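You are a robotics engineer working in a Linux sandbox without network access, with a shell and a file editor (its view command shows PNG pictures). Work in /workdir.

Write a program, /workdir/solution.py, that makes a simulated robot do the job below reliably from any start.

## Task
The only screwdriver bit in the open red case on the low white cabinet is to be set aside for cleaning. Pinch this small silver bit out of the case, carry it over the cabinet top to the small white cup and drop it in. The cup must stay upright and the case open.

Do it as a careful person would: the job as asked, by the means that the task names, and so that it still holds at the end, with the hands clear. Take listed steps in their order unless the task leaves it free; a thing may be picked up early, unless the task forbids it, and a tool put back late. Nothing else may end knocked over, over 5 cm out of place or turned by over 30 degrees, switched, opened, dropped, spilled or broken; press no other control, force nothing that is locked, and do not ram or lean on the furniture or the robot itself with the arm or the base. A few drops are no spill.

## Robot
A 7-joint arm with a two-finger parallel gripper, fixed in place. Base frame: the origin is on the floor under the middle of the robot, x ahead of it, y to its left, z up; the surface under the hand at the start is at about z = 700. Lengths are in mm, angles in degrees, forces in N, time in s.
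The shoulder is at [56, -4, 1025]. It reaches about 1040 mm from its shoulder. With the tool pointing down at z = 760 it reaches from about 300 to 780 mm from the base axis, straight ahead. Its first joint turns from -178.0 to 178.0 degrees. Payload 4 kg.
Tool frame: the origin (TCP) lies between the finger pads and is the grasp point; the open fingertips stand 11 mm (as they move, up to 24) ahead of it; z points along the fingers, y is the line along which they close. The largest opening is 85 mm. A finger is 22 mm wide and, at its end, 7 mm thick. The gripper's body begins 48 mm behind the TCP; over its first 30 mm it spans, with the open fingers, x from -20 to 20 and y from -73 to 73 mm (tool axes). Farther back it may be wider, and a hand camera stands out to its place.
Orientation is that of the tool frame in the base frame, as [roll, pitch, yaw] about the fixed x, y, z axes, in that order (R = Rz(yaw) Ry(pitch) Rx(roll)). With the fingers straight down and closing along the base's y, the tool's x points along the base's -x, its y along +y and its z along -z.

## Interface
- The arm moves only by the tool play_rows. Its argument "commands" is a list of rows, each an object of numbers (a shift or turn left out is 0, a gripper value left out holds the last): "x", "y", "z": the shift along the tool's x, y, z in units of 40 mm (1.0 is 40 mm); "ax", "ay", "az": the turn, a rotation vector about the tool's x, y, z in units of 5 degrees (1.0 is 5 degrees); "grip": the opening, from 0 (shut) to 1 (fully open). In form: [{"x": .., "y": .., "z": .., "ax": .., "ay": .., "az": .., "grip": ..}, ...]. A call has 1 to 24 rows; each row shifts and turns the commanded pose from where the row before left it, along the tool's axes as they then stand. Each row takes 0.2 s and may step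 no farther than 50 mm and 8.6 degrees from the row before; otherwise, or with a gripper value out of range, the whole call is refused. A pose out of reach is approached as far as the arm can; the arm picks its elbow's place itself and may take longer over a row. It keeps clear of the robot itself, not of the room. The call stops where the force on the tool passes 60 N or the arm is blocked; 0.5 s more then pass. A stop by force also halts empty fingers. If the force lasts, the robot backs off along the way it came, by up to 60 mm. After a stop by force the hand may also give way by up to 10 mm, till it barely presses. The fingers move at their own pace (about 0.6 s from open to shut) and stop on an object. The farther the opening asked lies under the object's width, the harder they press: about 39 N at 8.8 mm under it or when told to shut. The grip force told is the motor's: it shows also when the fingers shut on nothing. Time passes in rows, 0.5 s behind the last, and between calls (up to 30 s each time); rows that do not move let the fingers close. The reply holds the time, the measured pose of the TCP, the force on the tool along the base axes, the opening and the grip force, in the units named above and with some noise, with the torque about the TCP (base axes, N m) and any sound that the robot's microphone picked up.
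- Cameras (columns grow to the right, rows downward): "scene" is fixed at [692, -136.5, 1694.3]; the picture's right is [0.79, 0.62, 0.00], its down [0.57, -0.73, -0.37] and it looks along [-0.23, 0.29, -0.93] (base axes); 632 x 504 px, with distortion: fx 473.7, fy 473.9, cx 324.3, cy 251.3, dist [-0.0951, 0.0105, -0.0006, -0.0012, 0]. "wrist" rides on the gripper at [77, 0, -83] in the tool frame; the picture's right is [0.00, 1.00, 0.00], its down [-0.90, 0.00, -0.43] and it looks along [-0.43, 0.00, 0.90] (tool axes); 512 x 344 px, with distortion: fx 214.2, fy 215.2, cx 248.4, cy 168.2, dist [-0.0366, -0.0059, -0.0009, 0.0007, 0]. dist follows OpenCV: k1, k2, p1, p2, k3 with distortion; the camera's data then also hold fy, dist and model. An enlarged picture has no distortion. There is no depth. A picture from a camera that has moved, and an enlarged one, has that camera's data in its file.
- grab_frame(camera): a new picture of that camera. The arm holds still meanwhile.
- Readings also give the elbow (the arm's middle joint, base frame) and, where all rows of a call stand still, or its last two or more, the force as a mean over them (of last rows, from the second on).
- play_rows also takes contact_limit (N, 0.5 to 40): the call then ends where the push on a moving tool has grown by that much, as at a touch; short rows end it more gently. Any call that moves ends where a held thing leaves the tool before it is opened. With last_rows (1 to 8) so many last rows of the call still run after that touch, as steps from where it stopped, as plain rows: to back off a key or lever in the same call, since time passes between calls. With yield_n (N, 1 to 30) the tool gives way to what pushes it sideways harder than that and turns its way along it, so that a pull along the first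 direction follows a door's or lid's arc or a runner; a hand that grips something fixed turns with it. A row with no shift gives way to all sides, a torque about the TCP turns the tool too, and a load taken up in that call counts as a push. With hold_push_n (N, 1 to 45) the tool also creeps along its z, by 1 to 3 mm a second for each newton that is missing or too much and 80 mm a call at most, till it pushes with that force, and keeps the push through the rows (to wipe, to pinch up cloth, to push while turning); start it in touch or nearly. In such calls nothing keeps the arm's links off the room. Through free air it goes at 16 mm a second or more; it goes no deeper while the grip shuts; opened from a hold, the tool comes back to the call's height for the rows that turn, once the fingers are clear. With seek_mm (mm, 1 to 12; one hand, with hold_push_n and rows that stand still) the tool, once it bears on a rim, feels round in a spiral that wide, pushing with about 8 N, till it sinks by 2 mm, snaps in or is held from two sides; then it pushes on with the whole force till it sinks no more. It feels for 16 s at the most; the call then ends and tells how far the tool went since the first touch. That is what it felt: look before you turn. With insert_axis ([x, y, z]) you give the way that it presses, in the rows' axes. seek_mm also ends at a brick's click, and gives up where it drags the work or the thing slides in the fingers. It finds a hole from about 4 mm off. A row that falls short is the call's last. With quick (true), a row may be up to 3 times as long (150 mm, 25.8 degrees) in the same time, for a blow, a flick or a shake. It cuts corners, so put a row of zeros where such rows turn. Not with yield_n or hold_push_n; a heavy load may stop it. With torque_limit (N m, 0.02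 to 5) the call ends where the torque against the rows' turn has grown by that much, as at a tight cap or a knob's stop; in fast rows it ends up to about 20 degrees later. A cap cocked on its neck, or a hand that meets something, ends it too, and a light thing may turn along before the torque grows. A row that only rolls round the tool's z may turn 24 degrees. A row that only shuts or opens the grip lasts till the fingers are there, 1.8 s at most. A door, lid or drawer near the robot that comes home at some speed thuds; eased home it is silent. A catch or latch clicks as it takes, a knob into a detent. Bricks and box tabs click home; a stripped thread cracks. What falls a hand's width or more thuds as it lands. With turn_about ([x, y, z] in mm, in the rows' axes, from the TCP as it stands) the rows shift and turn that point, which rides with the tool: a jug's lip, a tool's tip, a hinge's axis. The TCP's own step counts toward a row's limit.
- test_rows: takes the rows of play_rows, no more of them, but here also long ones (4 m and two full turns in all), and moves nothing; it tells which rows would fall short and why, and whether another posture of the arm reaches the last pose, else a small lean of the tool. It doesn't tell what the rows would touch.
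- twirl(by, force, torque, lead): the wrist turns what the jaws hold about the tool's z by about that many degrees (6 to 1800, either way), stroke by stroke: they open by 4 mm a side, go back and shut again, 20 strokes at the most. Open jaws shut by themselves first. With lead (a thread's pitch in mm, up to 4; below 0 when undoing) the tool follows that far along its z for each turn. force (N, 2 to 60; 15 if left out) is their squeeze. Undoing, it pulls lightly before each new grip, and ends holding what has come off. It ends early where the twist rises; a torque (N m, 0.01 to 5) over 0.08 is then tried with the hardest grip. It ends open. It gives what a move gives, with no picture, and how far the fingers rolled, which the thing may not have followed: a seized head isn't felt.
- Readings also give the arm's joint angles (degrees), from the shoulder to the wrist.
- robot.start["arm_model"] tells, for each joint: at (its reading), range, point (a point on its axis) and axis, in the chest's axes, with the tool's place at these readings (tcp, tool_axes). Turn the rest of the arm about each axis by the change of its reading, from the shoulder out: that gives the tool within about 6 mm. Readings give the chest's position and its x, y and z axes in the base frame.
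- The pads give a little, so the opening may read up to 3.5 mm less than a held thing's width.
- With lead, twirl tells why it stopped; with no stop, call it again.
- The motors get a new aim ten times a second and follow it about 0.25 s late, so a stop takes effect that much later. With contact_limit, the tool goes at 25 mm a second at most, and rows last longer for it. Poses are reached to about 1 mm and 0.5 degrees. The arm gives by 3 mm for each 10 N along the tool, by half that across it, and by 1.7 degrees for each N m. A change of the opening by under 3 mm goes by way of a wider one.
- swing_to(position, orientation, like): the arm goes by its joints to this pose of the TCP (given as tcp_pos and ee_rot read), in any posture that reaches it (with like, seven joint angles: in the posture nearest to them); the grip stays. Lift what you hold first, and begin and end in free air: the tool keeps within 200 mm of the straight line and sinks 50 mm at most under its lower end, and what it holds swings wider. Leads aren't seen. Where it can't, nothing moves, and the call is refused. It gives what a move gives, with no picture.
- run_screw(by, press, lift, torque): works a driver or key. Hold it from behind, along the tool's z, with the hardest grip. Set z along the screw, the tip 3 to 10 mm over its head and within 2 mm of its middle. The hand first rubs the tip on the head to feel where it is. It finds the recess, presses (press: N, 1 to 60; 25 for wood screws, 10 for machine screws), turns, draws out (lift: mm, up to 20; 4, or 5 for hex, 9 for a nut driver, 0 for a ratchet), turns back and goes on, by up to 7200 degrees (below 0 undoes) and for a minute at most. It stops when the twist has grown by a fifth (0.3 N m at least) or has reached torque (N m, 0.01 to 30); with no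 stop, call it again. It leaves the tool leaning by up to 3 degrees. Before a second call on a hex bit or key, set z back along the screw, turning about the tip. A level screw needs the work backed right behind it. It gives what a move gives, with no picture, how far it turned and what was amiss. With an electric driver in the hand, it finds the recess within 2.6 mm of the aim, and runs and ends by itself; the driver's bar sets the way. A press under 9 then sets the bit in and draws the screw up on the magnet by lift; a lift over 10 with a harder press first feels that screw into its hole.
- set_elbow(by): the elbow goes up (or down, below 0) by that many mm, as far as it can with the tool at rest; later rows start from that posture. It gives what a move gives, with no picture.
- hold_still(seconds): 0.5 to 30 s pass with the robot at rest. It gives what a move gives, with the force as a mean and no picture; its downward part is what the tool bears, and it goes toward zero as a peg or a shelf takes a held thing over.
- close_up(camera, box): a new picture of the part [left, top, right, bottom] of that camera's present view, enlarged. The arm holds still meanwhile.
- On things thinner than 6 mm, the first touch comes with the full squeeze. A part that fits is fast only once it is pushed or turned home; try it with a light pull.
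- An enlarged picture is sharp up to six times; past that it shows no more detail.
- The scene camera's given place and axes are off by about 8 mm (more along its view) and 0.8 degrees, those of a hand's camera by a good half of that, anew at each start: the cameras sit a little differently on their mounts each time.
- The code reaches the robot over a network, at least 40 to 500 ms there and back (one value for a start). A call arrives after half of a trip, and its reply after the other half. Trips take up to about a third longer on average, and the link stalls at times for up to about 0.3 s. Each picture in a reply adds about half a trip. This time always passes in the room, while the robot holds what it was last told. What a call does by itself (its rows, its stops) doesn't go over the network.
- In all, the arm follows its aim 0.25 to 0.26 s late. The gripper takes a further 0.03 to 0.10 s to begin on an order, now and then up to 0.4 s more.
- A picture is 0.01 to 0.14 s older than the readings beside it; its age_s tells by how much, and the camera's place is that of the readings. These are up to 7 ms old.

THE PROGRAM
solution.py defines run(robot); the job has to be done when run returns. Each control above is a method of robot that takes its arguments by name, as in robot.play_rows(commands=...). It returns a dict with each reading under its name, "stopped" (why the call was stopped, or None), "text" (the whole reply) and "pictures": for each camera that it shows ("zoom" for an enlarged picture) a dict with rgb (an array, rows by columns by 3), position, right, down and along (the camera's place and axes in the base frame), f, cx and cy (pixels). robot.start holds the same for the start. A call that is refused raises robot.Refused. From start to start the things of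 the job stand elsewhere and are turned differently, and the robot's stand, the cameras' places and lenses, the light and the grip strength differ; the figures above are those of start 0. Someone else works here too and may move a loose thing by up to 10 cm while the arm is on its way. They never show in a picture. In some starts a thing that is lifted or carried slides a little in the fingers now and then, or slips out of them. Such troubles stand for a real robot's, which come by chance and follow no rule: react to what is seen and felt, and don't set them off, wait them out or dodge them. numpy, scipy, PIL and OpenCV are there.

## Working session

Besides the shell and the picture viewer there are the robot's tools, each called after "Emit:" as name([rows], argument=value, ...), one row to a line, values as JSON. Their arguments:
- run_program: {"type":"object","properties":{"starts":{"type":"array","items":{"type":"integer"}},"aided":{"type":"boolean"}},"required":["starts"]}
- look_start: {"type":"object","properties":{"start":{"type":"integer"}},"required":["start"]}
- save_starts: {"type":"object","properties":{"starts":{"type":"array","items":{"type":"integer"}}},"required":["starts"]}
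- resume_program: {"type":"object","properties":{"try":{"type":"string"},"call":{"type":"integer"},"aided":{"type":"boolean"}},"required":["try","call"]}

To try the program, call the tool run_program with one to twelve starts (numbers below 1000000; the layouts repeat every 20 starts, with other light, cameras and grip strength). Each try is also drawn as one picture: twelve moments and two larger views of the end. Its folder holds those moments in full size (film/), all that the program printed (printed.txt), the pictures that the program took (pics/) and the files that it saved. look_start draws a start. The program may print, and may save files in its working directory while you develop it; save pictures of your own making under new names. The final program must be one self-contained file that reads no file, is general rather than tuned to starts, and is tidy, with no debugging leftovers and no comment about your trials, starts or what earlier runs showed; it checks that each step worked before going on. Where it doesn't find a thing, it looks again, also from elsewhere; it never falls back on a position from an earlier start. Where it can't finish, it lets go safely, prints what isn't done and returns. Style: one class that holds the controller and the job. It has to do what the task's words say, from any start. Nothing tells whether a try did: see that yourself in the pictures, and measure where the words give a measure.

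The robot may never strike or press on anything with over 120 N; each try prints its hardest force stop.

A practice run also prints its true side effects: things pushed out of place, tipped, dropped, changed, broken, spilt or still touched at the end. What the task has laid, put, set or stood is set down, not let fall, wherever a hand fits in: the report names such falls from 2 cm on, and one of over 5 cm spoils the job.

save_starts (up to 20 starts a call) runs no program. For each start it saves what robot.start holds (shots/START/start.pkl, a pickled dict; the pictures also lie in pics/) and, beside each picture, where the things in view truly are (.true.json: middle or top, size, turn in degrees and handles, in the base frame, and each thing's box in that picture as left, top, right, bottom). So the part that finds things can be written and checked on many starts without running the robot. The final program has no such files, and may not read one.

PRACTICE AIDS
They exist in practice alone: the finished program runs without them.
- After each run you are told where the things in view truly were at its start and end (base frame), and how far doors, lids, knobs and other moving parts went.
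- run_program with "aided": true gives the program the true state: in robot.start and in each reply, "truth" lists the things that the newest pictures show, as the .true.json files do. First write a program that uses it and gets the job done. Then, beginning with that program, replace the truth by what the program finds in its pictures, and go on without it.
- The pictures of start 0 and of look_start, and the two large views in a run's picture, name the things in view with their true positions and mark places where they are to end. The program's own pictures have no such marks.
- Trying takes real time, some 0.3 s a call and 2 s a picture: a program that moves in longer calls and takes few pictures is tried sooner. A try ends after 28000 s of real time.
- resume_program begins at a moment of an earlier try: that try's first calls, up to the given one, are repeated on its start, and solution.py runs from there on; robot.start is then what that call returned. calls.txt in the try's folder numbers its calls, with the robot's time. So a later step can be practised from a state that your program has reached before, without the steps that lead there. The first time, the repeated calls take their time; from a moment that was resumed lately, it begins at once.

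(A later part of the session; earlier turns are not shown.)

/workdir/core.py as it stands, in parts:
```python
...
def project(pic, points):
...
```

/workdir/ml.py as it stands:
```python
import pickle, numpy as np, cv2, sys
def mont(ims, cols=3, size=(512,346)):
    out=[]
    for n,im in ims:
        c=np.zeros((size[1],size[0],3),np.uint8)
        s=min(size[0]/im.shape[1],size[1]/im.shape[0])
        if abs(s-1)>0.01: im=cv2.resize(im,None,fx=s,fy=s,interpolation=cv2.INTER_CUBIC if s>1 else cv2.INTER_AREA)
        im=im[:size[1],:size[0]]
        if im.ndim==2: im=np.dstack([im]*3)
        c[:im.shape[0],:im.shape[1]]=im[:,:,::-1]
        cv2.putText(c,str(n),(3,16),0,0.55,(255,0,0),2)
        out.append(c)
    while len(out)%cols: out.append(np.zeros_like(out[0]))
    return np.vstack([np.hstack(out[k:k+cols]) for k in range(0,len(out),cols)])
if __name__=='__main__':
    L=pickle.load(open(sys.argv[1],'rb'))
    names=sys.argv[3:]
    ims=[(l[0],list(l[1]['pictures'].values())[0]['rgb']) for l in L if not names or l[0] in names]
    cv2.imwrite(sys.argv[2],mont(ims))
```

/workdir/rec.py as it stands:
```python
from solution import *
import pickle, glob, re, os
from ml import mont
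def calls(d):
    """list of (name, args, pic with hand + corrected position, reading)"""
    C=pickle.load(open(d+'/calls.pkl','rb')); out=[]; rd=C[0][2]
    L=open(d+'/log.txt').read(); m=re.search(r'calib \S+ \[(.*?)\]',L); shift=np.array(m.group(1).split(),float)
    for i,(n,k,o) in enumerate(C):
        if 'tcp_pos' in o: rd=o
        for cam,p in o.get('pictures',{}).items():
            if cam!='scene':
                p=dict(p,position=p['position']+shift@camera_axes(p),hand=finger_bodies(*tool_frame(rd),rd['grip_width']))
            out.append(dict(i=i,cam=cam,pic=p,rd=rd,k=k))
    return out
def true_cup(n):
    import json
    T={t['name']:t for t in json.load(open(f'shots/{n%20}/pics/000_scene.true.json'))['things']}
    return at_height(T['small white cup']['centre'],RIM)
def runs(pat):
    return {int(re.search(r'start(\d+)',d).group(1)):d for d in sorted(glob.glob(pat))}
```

View /workdir/v/a.png

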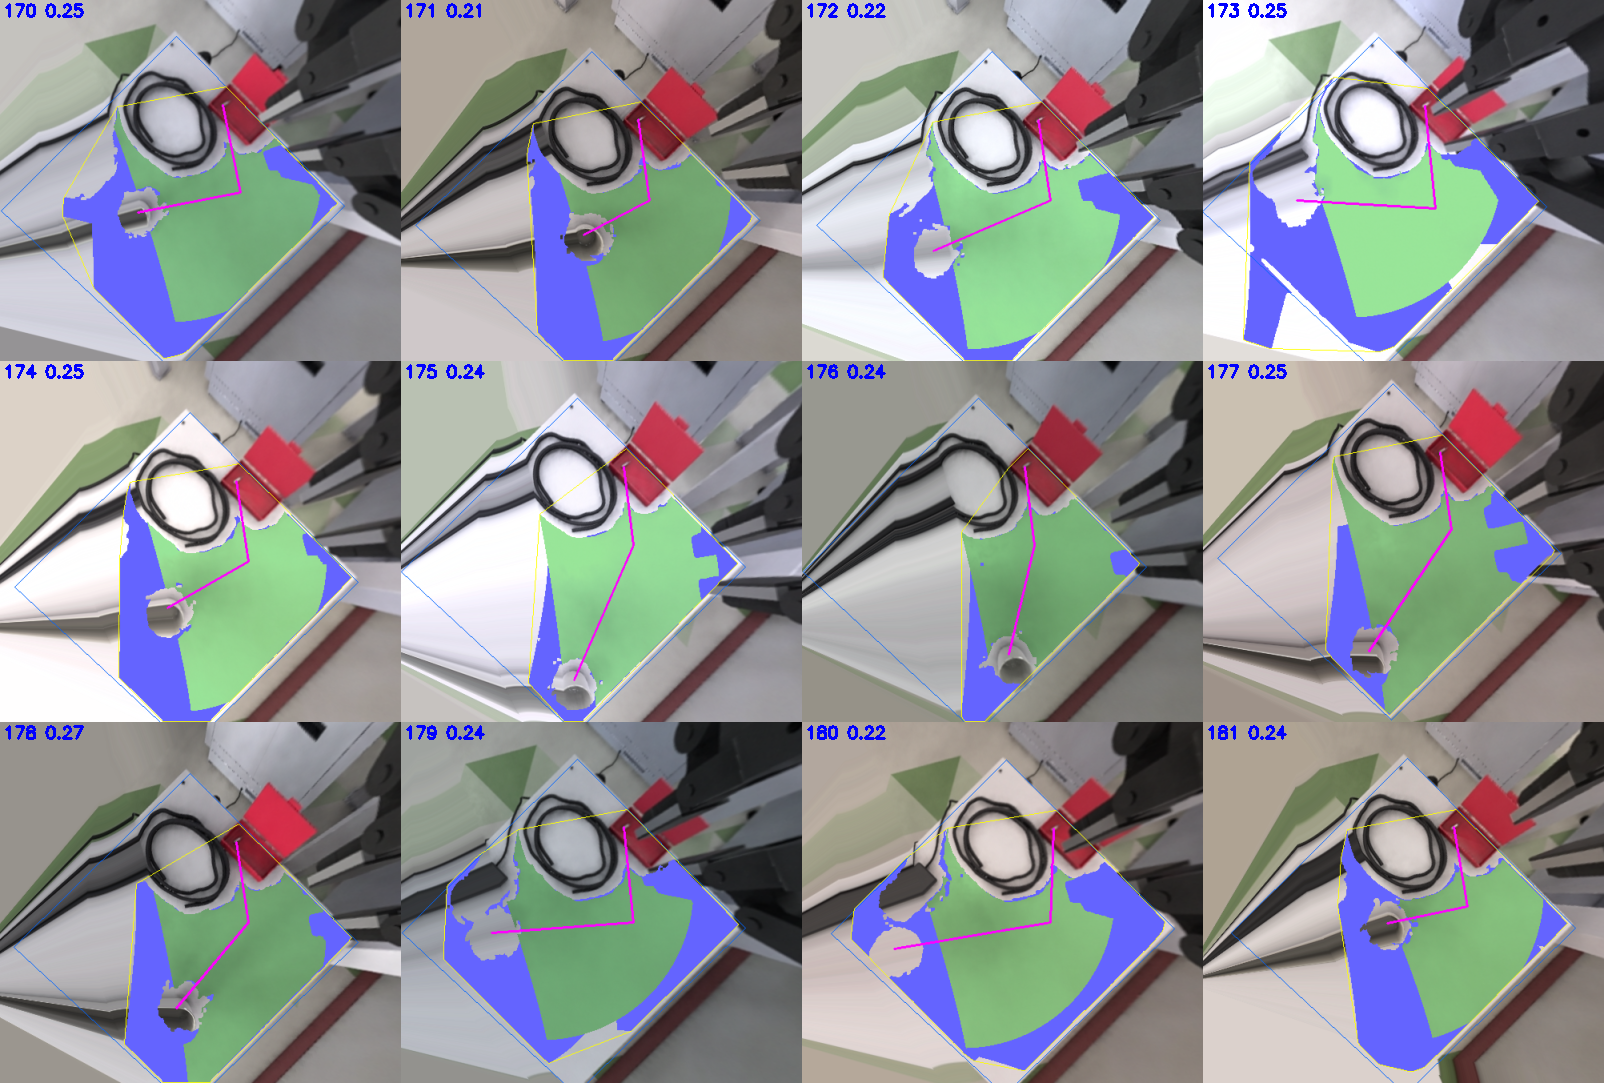

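Emit:
run_program(starts=[224,237,238,240,241,256,260,261,245,251,255,258], aided=true)

```text
start 224: the program ran to its end; ended at 118 s after 67 calls; force stops 0; side effects: none; picture: runs/016_start224/film.png
truly, at the start (base frame, mm): driver bit middle [739.0, -37.0, 707.0], turned -124.0 degrees; small white cup middle [517.0, 472.0, 739.0], turned 109.0 degrees; power brick middle [382.0, 117.0, 715.0], turned -135.0 degrees; coiled cable middle [606.0, 6.0, 708.0]; drive cable middle [507.0, -117.0, 608.0]
truly, at the end (base frame, mm): driver bit middle [519.0, 470.0, 711.0], turned 126.0 degrees; small white cup middle [517.0, 472.0, 739.0], turned 109.0 degrees
truly, parts that move: bit case lid turns from 0 (shut) to 120 (open) degrees: 120 at the start, 120 to 120 on the way, 120 at the end
SLIP at [745.4 106.  841.1]
SLIP at [726.8 225.  844. ]
Done: the bit lies in the cup.
calls 68 clock 118.0 ['again carry [745.4 106.  841.1]', 'TRUTH driver bit [747.  74. 703.] -121.00 0', 'again carry [726.8 225.  844. ]', 'TRUTH driver bit [709. 147. 703.] 39.00 180', 'TRUTH driver bit [519. 470. 711.] 126.00 180']

start 237: the program ran to its end; ended at 145 s after 78 calls; force stops 0; side effects: none; picture: runs/016_start237/film.png
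truly, at the start (base frame, mm): driver bit middle [774.0, -72.0, 707.0], turned -124.0 degrees; small white cup middle [597.0, 424.0, 739.0], turned -143.0 degrees; coiled cable middle [642.0, -29.0, 708.0]; power brick middle [417.0, 81.0, 715.0], turned -135.0 degrees; drive cable middle [542.0, -152.0, 608.0]; bit case lid middle [843.0, -81.0, 752.0], turned to 120.0 degrees (shut 0.0, open 120.0)
truly, at the end (base frame, mm): driver bit middle [525.0, 369.0, 711.0], turned 168.0 degrees; small white cup middle [526.0, 368.0, 739.0], turned -146.0 degrees; power brick middle [417.0, 81.0, 715.0], turned -135.0 degrees
truly, parts that move: bit case lid turns from 0 (shut) to 120 (open) degrees: 120 at the start, 120 to 120 on the way, 120 at the end
SLIP at [800.  120.5 846.1]
SLIP at [613.5 406.8 846.7]
MOVED small white cup [597. 424. 739.] [526. 368. 739.] [649.4 431.6 853. ]
Done: the bit lies in the cup.
calls 79 clock 144.5 ['again carry [800.  120.5 846.1]', 'TRUTH driver bit [813.  82. 703.] -124.00 0', 'TRUTH driver bit [645. 389. 703.] 91.00 90', 'again carry [613.5 406.8 846.7]', 'TRUTH driver bit [525. 369. 711.] 168.00 90']

start 238: the program ran to its end; ended at 132 s after 67 calls; force stops 0; side effects: none; picture: runs/016_start238/film.png
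truly, at the start (base frame, mm): driver bit middle [774.0, -1.0, 707.0], turned -124.0 degrees; small white cup middle [623.0, 414.0, 739.0], turned -118.0 degrees; power brick middle [417.0, 152.0, 715.0], turned -135.0 degrees; coiled cable middle [642.0, 41.0, 708.0]
truly, at the end (base frame, mm): driver bit middle [614.0, 411.0, 711.0], turned 166.0 degrees; small white cup middle [623.0, 414.0, 739.0], turned -118.0 degrees; power brick middle [417.0, 152.0, 715.0], turned -135.0 degrees; coiled cable middle [642.0, 41.0, 708.0]
truly, parts that move: bit case lid turns from 0 (shut) to 120 (open) degrees: 120 at the start, 120 to 120 on the way, 120 at the end
SLIP at [800.7 179.6 843.4]
SLIP at [721.9 339.8 845. ]
Done: the bit lies in the cup.
calls 68 clock 131.5 ['again carry [800.7 179.6 843.4]', 'TRUTH driver bit [816. 174. 703.] -153.00 90', 'again carry [721.9 339.8 845. ]', 'TRUTH driver bit [742. 301. 703.] -138.00 90', 'TRUTH driver bit [614. 411. 711.] 166.00 90']

start 240: the program ran to its end; ended at 90 s after 45 calls; force stops 0; side effects: none; picture: runs/016_start240/film.png
truly, at the start (base frame, mm): driver bit middle [809.0, -37.0, 707.0], turned -124.0 degrees; small white cup middle [410.0, 266.0, 739.0], turned 106.0 degrees; power brick middle [453.0, 117.0, 715.0], turned -135.0 degrees
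truly, at the end (base frame, mm): driver bit middle [406.0, 257.0, 711.0], turned -27.0 degrees; small white cup middle [410.0, 266.0, 739.0], turned 106.0 degrees; power brick middle [453.0, 117.0, 715.0], turned -135.0 degrees; coiled cable middle [677.0, 6.0, 708.0]
truly, parts that move: bit case lid turns from 0 (shut) to 120 (open) degrees: 120 at the start, 120 to 120 on the way, 120 at the end
SLIP at [779.  198.8 843.4]
SLIP at [407.1 265.5 848. ]
Done: the bit lies in the cup.
calls 46 clock 90.1 ['again carry [779.  198.8 843.4]', 'TRUTH driver bit [781. 188. 703.] -105.00 0', 'TRUTH driver bit [406. 257. 711.] -27.00 90']

start 241: the program ran to its end; ended at 129 s after 67 calls; force stops 0; side effects: none; picture: runs/016_start241/film.png
truly, at the start (base frame, mm): driver bit middle [809.0, -37.0, 707.0], turned -124.0 degrees; small white cup middle [642.0, 204.0, 739.0], turned 109.0 degrees; power brick middle [453.0, 117.0, 715.0], turned -135.0 degrees; coiled cable middle [677.0, 6.0, 708.0]
truly, at the end (base frame, mm): driver bit middle [639.0, 203.0, 711.0], turned 82.0 degrees; small white cup middle [642.0, 204.0, 739.0], turned 109.0 degrees; coiled cable middle [677.0, 6.0, 708.0]; power brick middle [453.0, 117.0, 715.0], turned -135.0 degrees; bit case middle [839.0, -6.0, 710.0], turned -135.0 degrees; bit case lid middle [879.0, -46.0, 752.0], turned to 120.0 degrees (shut 0.0, open 120.0)
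truly, parts that move: bit case lid turns from 0 (shut) to 120 (open) degrees: 120 at the start, 120 to 120 on the way, 120 at the end
SLIP at [840.4 161.  843.2]
SLIP at [815.9 100.1 804.4]
Done: the bit lies in the cup.
calls 68 clock 128.7 ['again carry [840.4 161.  843.2]', 'TRUTH driver bit [828. 106. 703.] -68.00 180', 'again carry [815.9 100.1 804.4]', 'TRUTH driver bit [819. 104. 703.] -70.00 180', 'TRUTH driver bit [639. 203. 711.] 82.00 0']

start 256: the program ran to its end; ended at 74 s after 46 calls; force stops 0; side effects: none; picture: runs/016_start256/film.png
truly, at the start (base frame, mm): driver bit middle [739.0, -37.0, 707.0], turned -124.0 degrees; small white cup middle [698.0, 434.0, 739.0], turned 92.0 degrees; power brick middle [382.0, 117.0, 715.0], turned -135.0 degrees
truly, at the end (base frame, mm): driver bit middle [702.0, 437.0, 711.0], turned 96.0 degrees; small white cup middle [698.0, 434.0, 739.0], turned 92.0 degrees
truly, parts that move: bit case lid turns from 0 (shut) to 120 (open) degrees: 120 at the start, 120 to 120 on the way, 120 at the end
SLIP at [729.6 269.6 844.4]
SLIP at [677.8 432.7 846.2]
Done: the bit lies in the cup.
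calls 47 clock 74.4 ['again carry [729.6 269.6 844.4]', 'TRUTH driver bit [741. 218. 703.] -142.00 0', 'TRUTH driver bit [702. 437. 711.] 96.00 180']

start 260: the program ran to its end; ended at 254 s after 111 calls; force stops 0; side effects: none; picture: runs/016_start260/film.png
truly, at the start (base frame, mm): driver bit middle [809.0, -37.0, 707.0], turned -124.0 degrees; small white cup middle [410.0, 266.0, 739.0], turned 106.0 degrees
truly, at the end (base frame, mm): driver bit middle [792.0, 73.0, 703.0], turned 173.0 degrees; small white cup middle [410.0, 266.0, 739.0], turned 106.0 degrees; bit case lid middle [880.0, -44.0, 752.0], turned to 120.0 degrees (shut 0.0, open 120.0); bit case middle [841.0, -5.0, 710.0], turned -135.0 degrees; coiled cable middle [677.0, 6.0, 708.0]; power brick middle [453.0, 117.0, 715.0], turned -135.0 degrees; drive cable middle [577.0, -117.0, 608.0]; thin lead middle [514.0, -56.0, 582.0]
truly, parts that move: bit case lid turns from 0 (shut) to 120 (open) degrees: 120 at the start, 120 to 120 on the way, 120 at the end
SLIP at [788.2  87.2 843.3]
Not done: the bit is not known to be in the cup (no bit was found that the fingers could reach).
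calls 112 clock 254.4 ['again carry [788.2  87.2 843.3]', 'TRUTH driver bit [792.  73. 703.] 173.00 90', 'again no shift [793.9  73.5 704. ]', 'again no shift [792.4  70.7 704. ]', 'again no shift [792.6  75.3 704. ]', 'again no shift [729.6 -41.2 704. ]', 'again no shift [792.7  74.6 704. ]', 'again no shift [793.6  73.6 704. ]', 'again no shift [793.3  68.7 704. ]', 'again no shift [794.1  69.8 704. ]']

start 261: the program ran to its end; ended at 161 s after 78 calls; force stops 0; side effects: none; picture: runs/016_start261/film.png
truly, at the start (base frame, mm): driver bit middle [809.0, -37.0, 707.0], turned -124.0 degrees; small white cup middle [642.0, 204.0, 739.0], turned 109.0 degrees
truly, at the end (base frame, mm): driver bit middle [762.0, 30.0, 703.0], turned -145.0 degrees; small white cup middle [642.0, 204.0, 739.0], turned 109.0 degrees; bit case lid middle [879.0, -45.0, 752.0], turned to 120.0 degrees (shut 0.0, open 120.0); bit case middle [840.0, -6.0, 710.0], turned -135.0 degrees; coiled cable middle [677.0, 6.0, 708.0]; power brick middle [453.0, 117.0, 715.0], turned -135.0 degrees; drive cable middle [577.0, -117.0, 608.0]
truly, parts that move: bit case lid turns from 0 (shut) to 120 (open) degrees: 120 at the start, 120 to 120 on the way, 120 at the end
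SLIP at [732.7  67.5 846.9]
Not done: the bit is not known to be in the cup (no bit was found that the fingers could reach).
calls 79 clock 160.9 ['again carry [732.7  67.5 846.9]', 'TRUTH driver bit [762.  30. 703.] -145.00 90', 'again no shift [730.9  93.7 704. ]']

start 245: the program ran to its end; ended at 160 s after 72 calls; force stops 0; side effects: none; picture: runs/016_start245/film.png
truly, at the start (base frame, mm): driver bit middle [774.0, -72.0, 707.0], turned -124.0 degrees; small white cup middle [460.0, 164.0, 739.0], turned 48.0 degrees; coiled cable middle [642.0, -30.0, 708.0]; drive cable middle [542.0, -152.0, 608.0]; power brick middle [418.0, 81.0, 715.0], turned -135.0 degrees; thin lead middle [479.0, -91.0, 582.0]
truly, at the end (base frame, mm): driver bit middle [755.0, 19.0, 703.0], turned -36.0 degrees; bit case lid middle [844.0, -81.0, 752.0], turned to 120.0 degrees (shut 0.0, open 120.0); bit case middle [804.0, -41.0, 710.0], turned -135.0 degrees; coiled cable middle [642.0, -30.0, 708.0]; power brick middle [418.0, 81.0, 715.0], turned -135.0 degrees
truly, parts that move: bit case lid turns from 0 (shut) to 120 (open) degrees: 120 at the start, 120 to 120 on the way, 120 at the end
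SLIP at [785.2  43.6 842.1]
Not done: the bit is not known to be in the cup (no bit was found that the fingers could reach).
calls 73 clock 160.0 ['again carry [785.2  43.6 842.1]', 'TRUTH driver bit [755.  19. 703.] -36.00 90']

start 251: the program ran to its end; ended at 164 s after 97 calls; force stops 0; side effects: none; picture: runs/016_start251/film.png
truly, at the start (base frame, mm): driver bit middle [774.0, -1.0, 707.0], turned -124.0 degrees; small white cup middle [638.0, 287.0, 739.0], turned 42.0 degrees
truly, at the end (base frame, mm): driver bit middle [629.0, 294.0, 711.0], turned -173.0 degrees; small white cup middle [638.0, 286.0, 739.0], turned 41.0 degrees; coiled cable middle [642.0, 41.0, 708.0]; bit case middle [804.0, 29.0, 710.0], turned -135.0 degrees; power brick middle [417.0, 152.0, 715.0], turned -135.0 degrees; bit case lid middle [843.0, -10.0, 752.0], turned to 120.0 degrees (shut 0.0, open 120.0)
truly, parts that move: bit case lid turns from 0 (shut) to 120 (open) degrees: 120 at the start, 120 to 120 on the way, 120 at the end
SLIP at [683.8 255.5 847.6]
SLIP at [658.6 267.8 846.7]
Done: the bit lies in the cup.
calls 98 clock 163.6 ['TRUTH driver bit [714. 215. 703.] 2.00 90', 'again carry [683.8 255.5 847.6]', 'TRUTH driver bit [687. 279. 703.] -145.00 180', 'again carry [658.6 267.8 846.7]', 'TRUTH driver bit [629. 294. 711.] -173.00 180']

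start 255: the program ran to its end; ended at 135 s after 67 calls; force stops 0; side effects: none; picture: runs/016_start255/film.png
truly, at the start (base frame, mm): driver bit middle [739.0, -37.0, 707.0], turned -124.0 degrees; small white cup middle [612.0, 497.0, 739.0], turned 163.0 degrees; power brick middle [382.0, 117.0, 715.0], turned -135.0 degrees; coiled cable middle [606.0, 6.0, 708.0]
truly, at the end (base frame, mm): driver bit middle [618.0, 497.0, 711.0], turned -110.0 degrees; small white cup middle [612.0, 497.0, 739.0], turned 163.0 degrees
truly, parts that move: bit case lid turns from 0 (shut) to 120 (open) degrees: 120 at the start, 120 to 120 on the way, 120 at the end
SLIP at [755.2 104.6 843.7]
SLIP at [718.6 295.4 843.6]
Done: the bit lies in the cup.
calls 68 clock 134.9 ['again carry [755.2 104.6 843.7]', 'TRUTH driver bit [756.  60. 703.] -132.00 0', 'again carry [718.6 295.4 843.6]', 'TRUTH driver bit [720. 245. 703.] -101.00 90', 'TRUTH driver bit [618. 497. 711.] -110.00 90']

start 258: the program ran to its end; ended at 151 s after 77 calls; force stops 0; side effects: none; picture: runs/016_start258/film.png
truly, at the start (base frame, mm): driver bit middle [774.0, -1.0, 707.0], turned -124.0 degrees; small white cup middle [623.0, 414.0, 739.0], turned -118.0 degrees; coiled cable middle [642.0, 41.0, 708.0]; power brick middle [418.0, 152.0, 715.0], turned -135.0 degrees; drive cable middle [542.0, -81.0, 608.0]; bit case lid middle [843.0, -11.0, 752.0], turned to 120.0 degrees (shut 0.0, open 120.0); bit case middle [803.0, 29.0, 710.0], turned -135.0 degrees; thin lead middle [479.0, -20.0, 582.0]
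truly, at the end (base frame, mm): driver bit middle [621.0, 416.0, 711.0], turned 120.0 degrees; small white cup middle [623.0, 414.0, 739.0], turned -118.0 degrees; power brick middle [418.0, 152.0, 715.0], turned -135.0 degrees; coiled cable middle [642.0, 41.0, 708.0]
truly, parts that move: bit case lid turns from 0 (shut) to 120 (open) degrees: 120 at the start, 120 to 120 on the way, 120 at the end
SLIP at [799.7 201.4 842.8]
SLIP at [660.  372.7 847.9]
Done: the bit lies in the cup.
calls 78 clock 150.5 ['again carry [799.7 201.4 842.8]', 'TRUTH driver bit [812. 166. 703.] -107.00 0', 'TRUTH driver bit [692. 332. 703.] -8.00 180', 'again carry [660.  372.7 847.9]', 'TRUTH driver bit [621. 416. 711.] 120.00 180']
```

```bash
cd /workdir && cat > t19.py <<'E'
from rec import *
import sys
ims=[]
for n,p in ((260,(792,73,703)),(245,(755,19,703)),(261,(762,30,703))):
    C=[c for c in calls(f'runs/016_start{n}') if c['cam']=='zoom' and c['i']>24]
    k=0
    for c in C:
        px=project(c['pic'],np.array(p,float)); h,w=c['pic']['rgb'].shape[:2]
        if 0<px[0]<w and 0<px[1]<h:
            im=c['pic']['rgb'].copy(); cv2.circle(im,tuple(int(v) for v in px),int(w/10),(255,0,255),1)
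            ims.append((f"{n} {c['i']} z{c['rd']['tcp_pos'][2]:.0f}",im)); k+=1
            if k>=(6 if n==260 else 3): break
cv2.imwrite('v/a.png',mont(ims,3,(512,346)))
E
python3 t19.py; grep -vE "cupfits|confirm" runs/016_start260/log.txt | cut -c1-150 | sed -n 12,40p; grep -h waypoint runs/016_start{260,261,245}/log.txt
```

```text
SLIP [788.2  87.2 843.3]
again carry [788.2  87.2 843.3]
TRUTH driver bit [792.  73. 703.] 173.00 90
  bar 0.16 ([793.9  73.5 704. ] 30.05)
bits (([793.9  73.5 704. ] 30.05)) (True)
plan 1.22 True [803.9  73.5 701. ] 0.05 31.96 [ 0.1 -7.   0. ]
  bar 0.36 ([754.3  67.  704. ] -52.78)
bits (([754.3  67.  704. ] -52.78)) (True)
again no shift [793.9  73.5 704. ]
bits in case ()
  bar 0.48 ([ 798.  -127.1  704. ] -25.49)
  bar 0.29 ([951.1  45.9 704. ] 5.69)
  bar 0.18 ([964.9  37.4 704. ] -48.70)
bits (([ 798.  -127.1  704. ] -25.49) ([951.1  45.9 704. ] 5.69) ([964.9  37.4 704. ] -48.70)) (False False False)
  bar 0.33 ([966.2  22.5 704. ] -55.20)
  bar 0.27 ([792.4  70.7 704. ] 28.79)
  bar 0.24 ([996.5   0.7 704. ] -48.27)
bits (([966.2  22.5 704. ] -55.20) ([792.4  70.7 704. ] 28.79) ([996.5   0.7 704. ] -48.27)) (False True False)
plan 2.47 False [802.1  73.1 701. ] 13.79 26.56 [ 1.3 -5.8  0. ]
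bits () ()
again no shift [792.4  70.7 704. ]
bits in case ()
  bar 0.56 ([983.9  -9.4 704. ] 46.33)
  bar 0.38 ([1022.    68.3  704. ] -26.29)
  bar 0.34 ([ 948.8 -102.4  704. ] 26.74)
  bar 0.31 ([1003.  -131.2  704. ] -41.97)
bits (([983.9  -9.4 704. ] 46.33) ([1022.    68.3  704. ] -26.29) ([ 948.8 -102.4  704. ] 26.74) ([1003.  -131.2  704. ] -41.97)) (False False False F
  bar 0.29 ([792.6  75.3 704. ] 21.90)
bits (([792.6  75.3 704. ] 21.90)) (True)
waypoint [780. 200. 843.]
waypoint [794.7 -24.8 843. ]
waypoint [800. 180. 843.]
```

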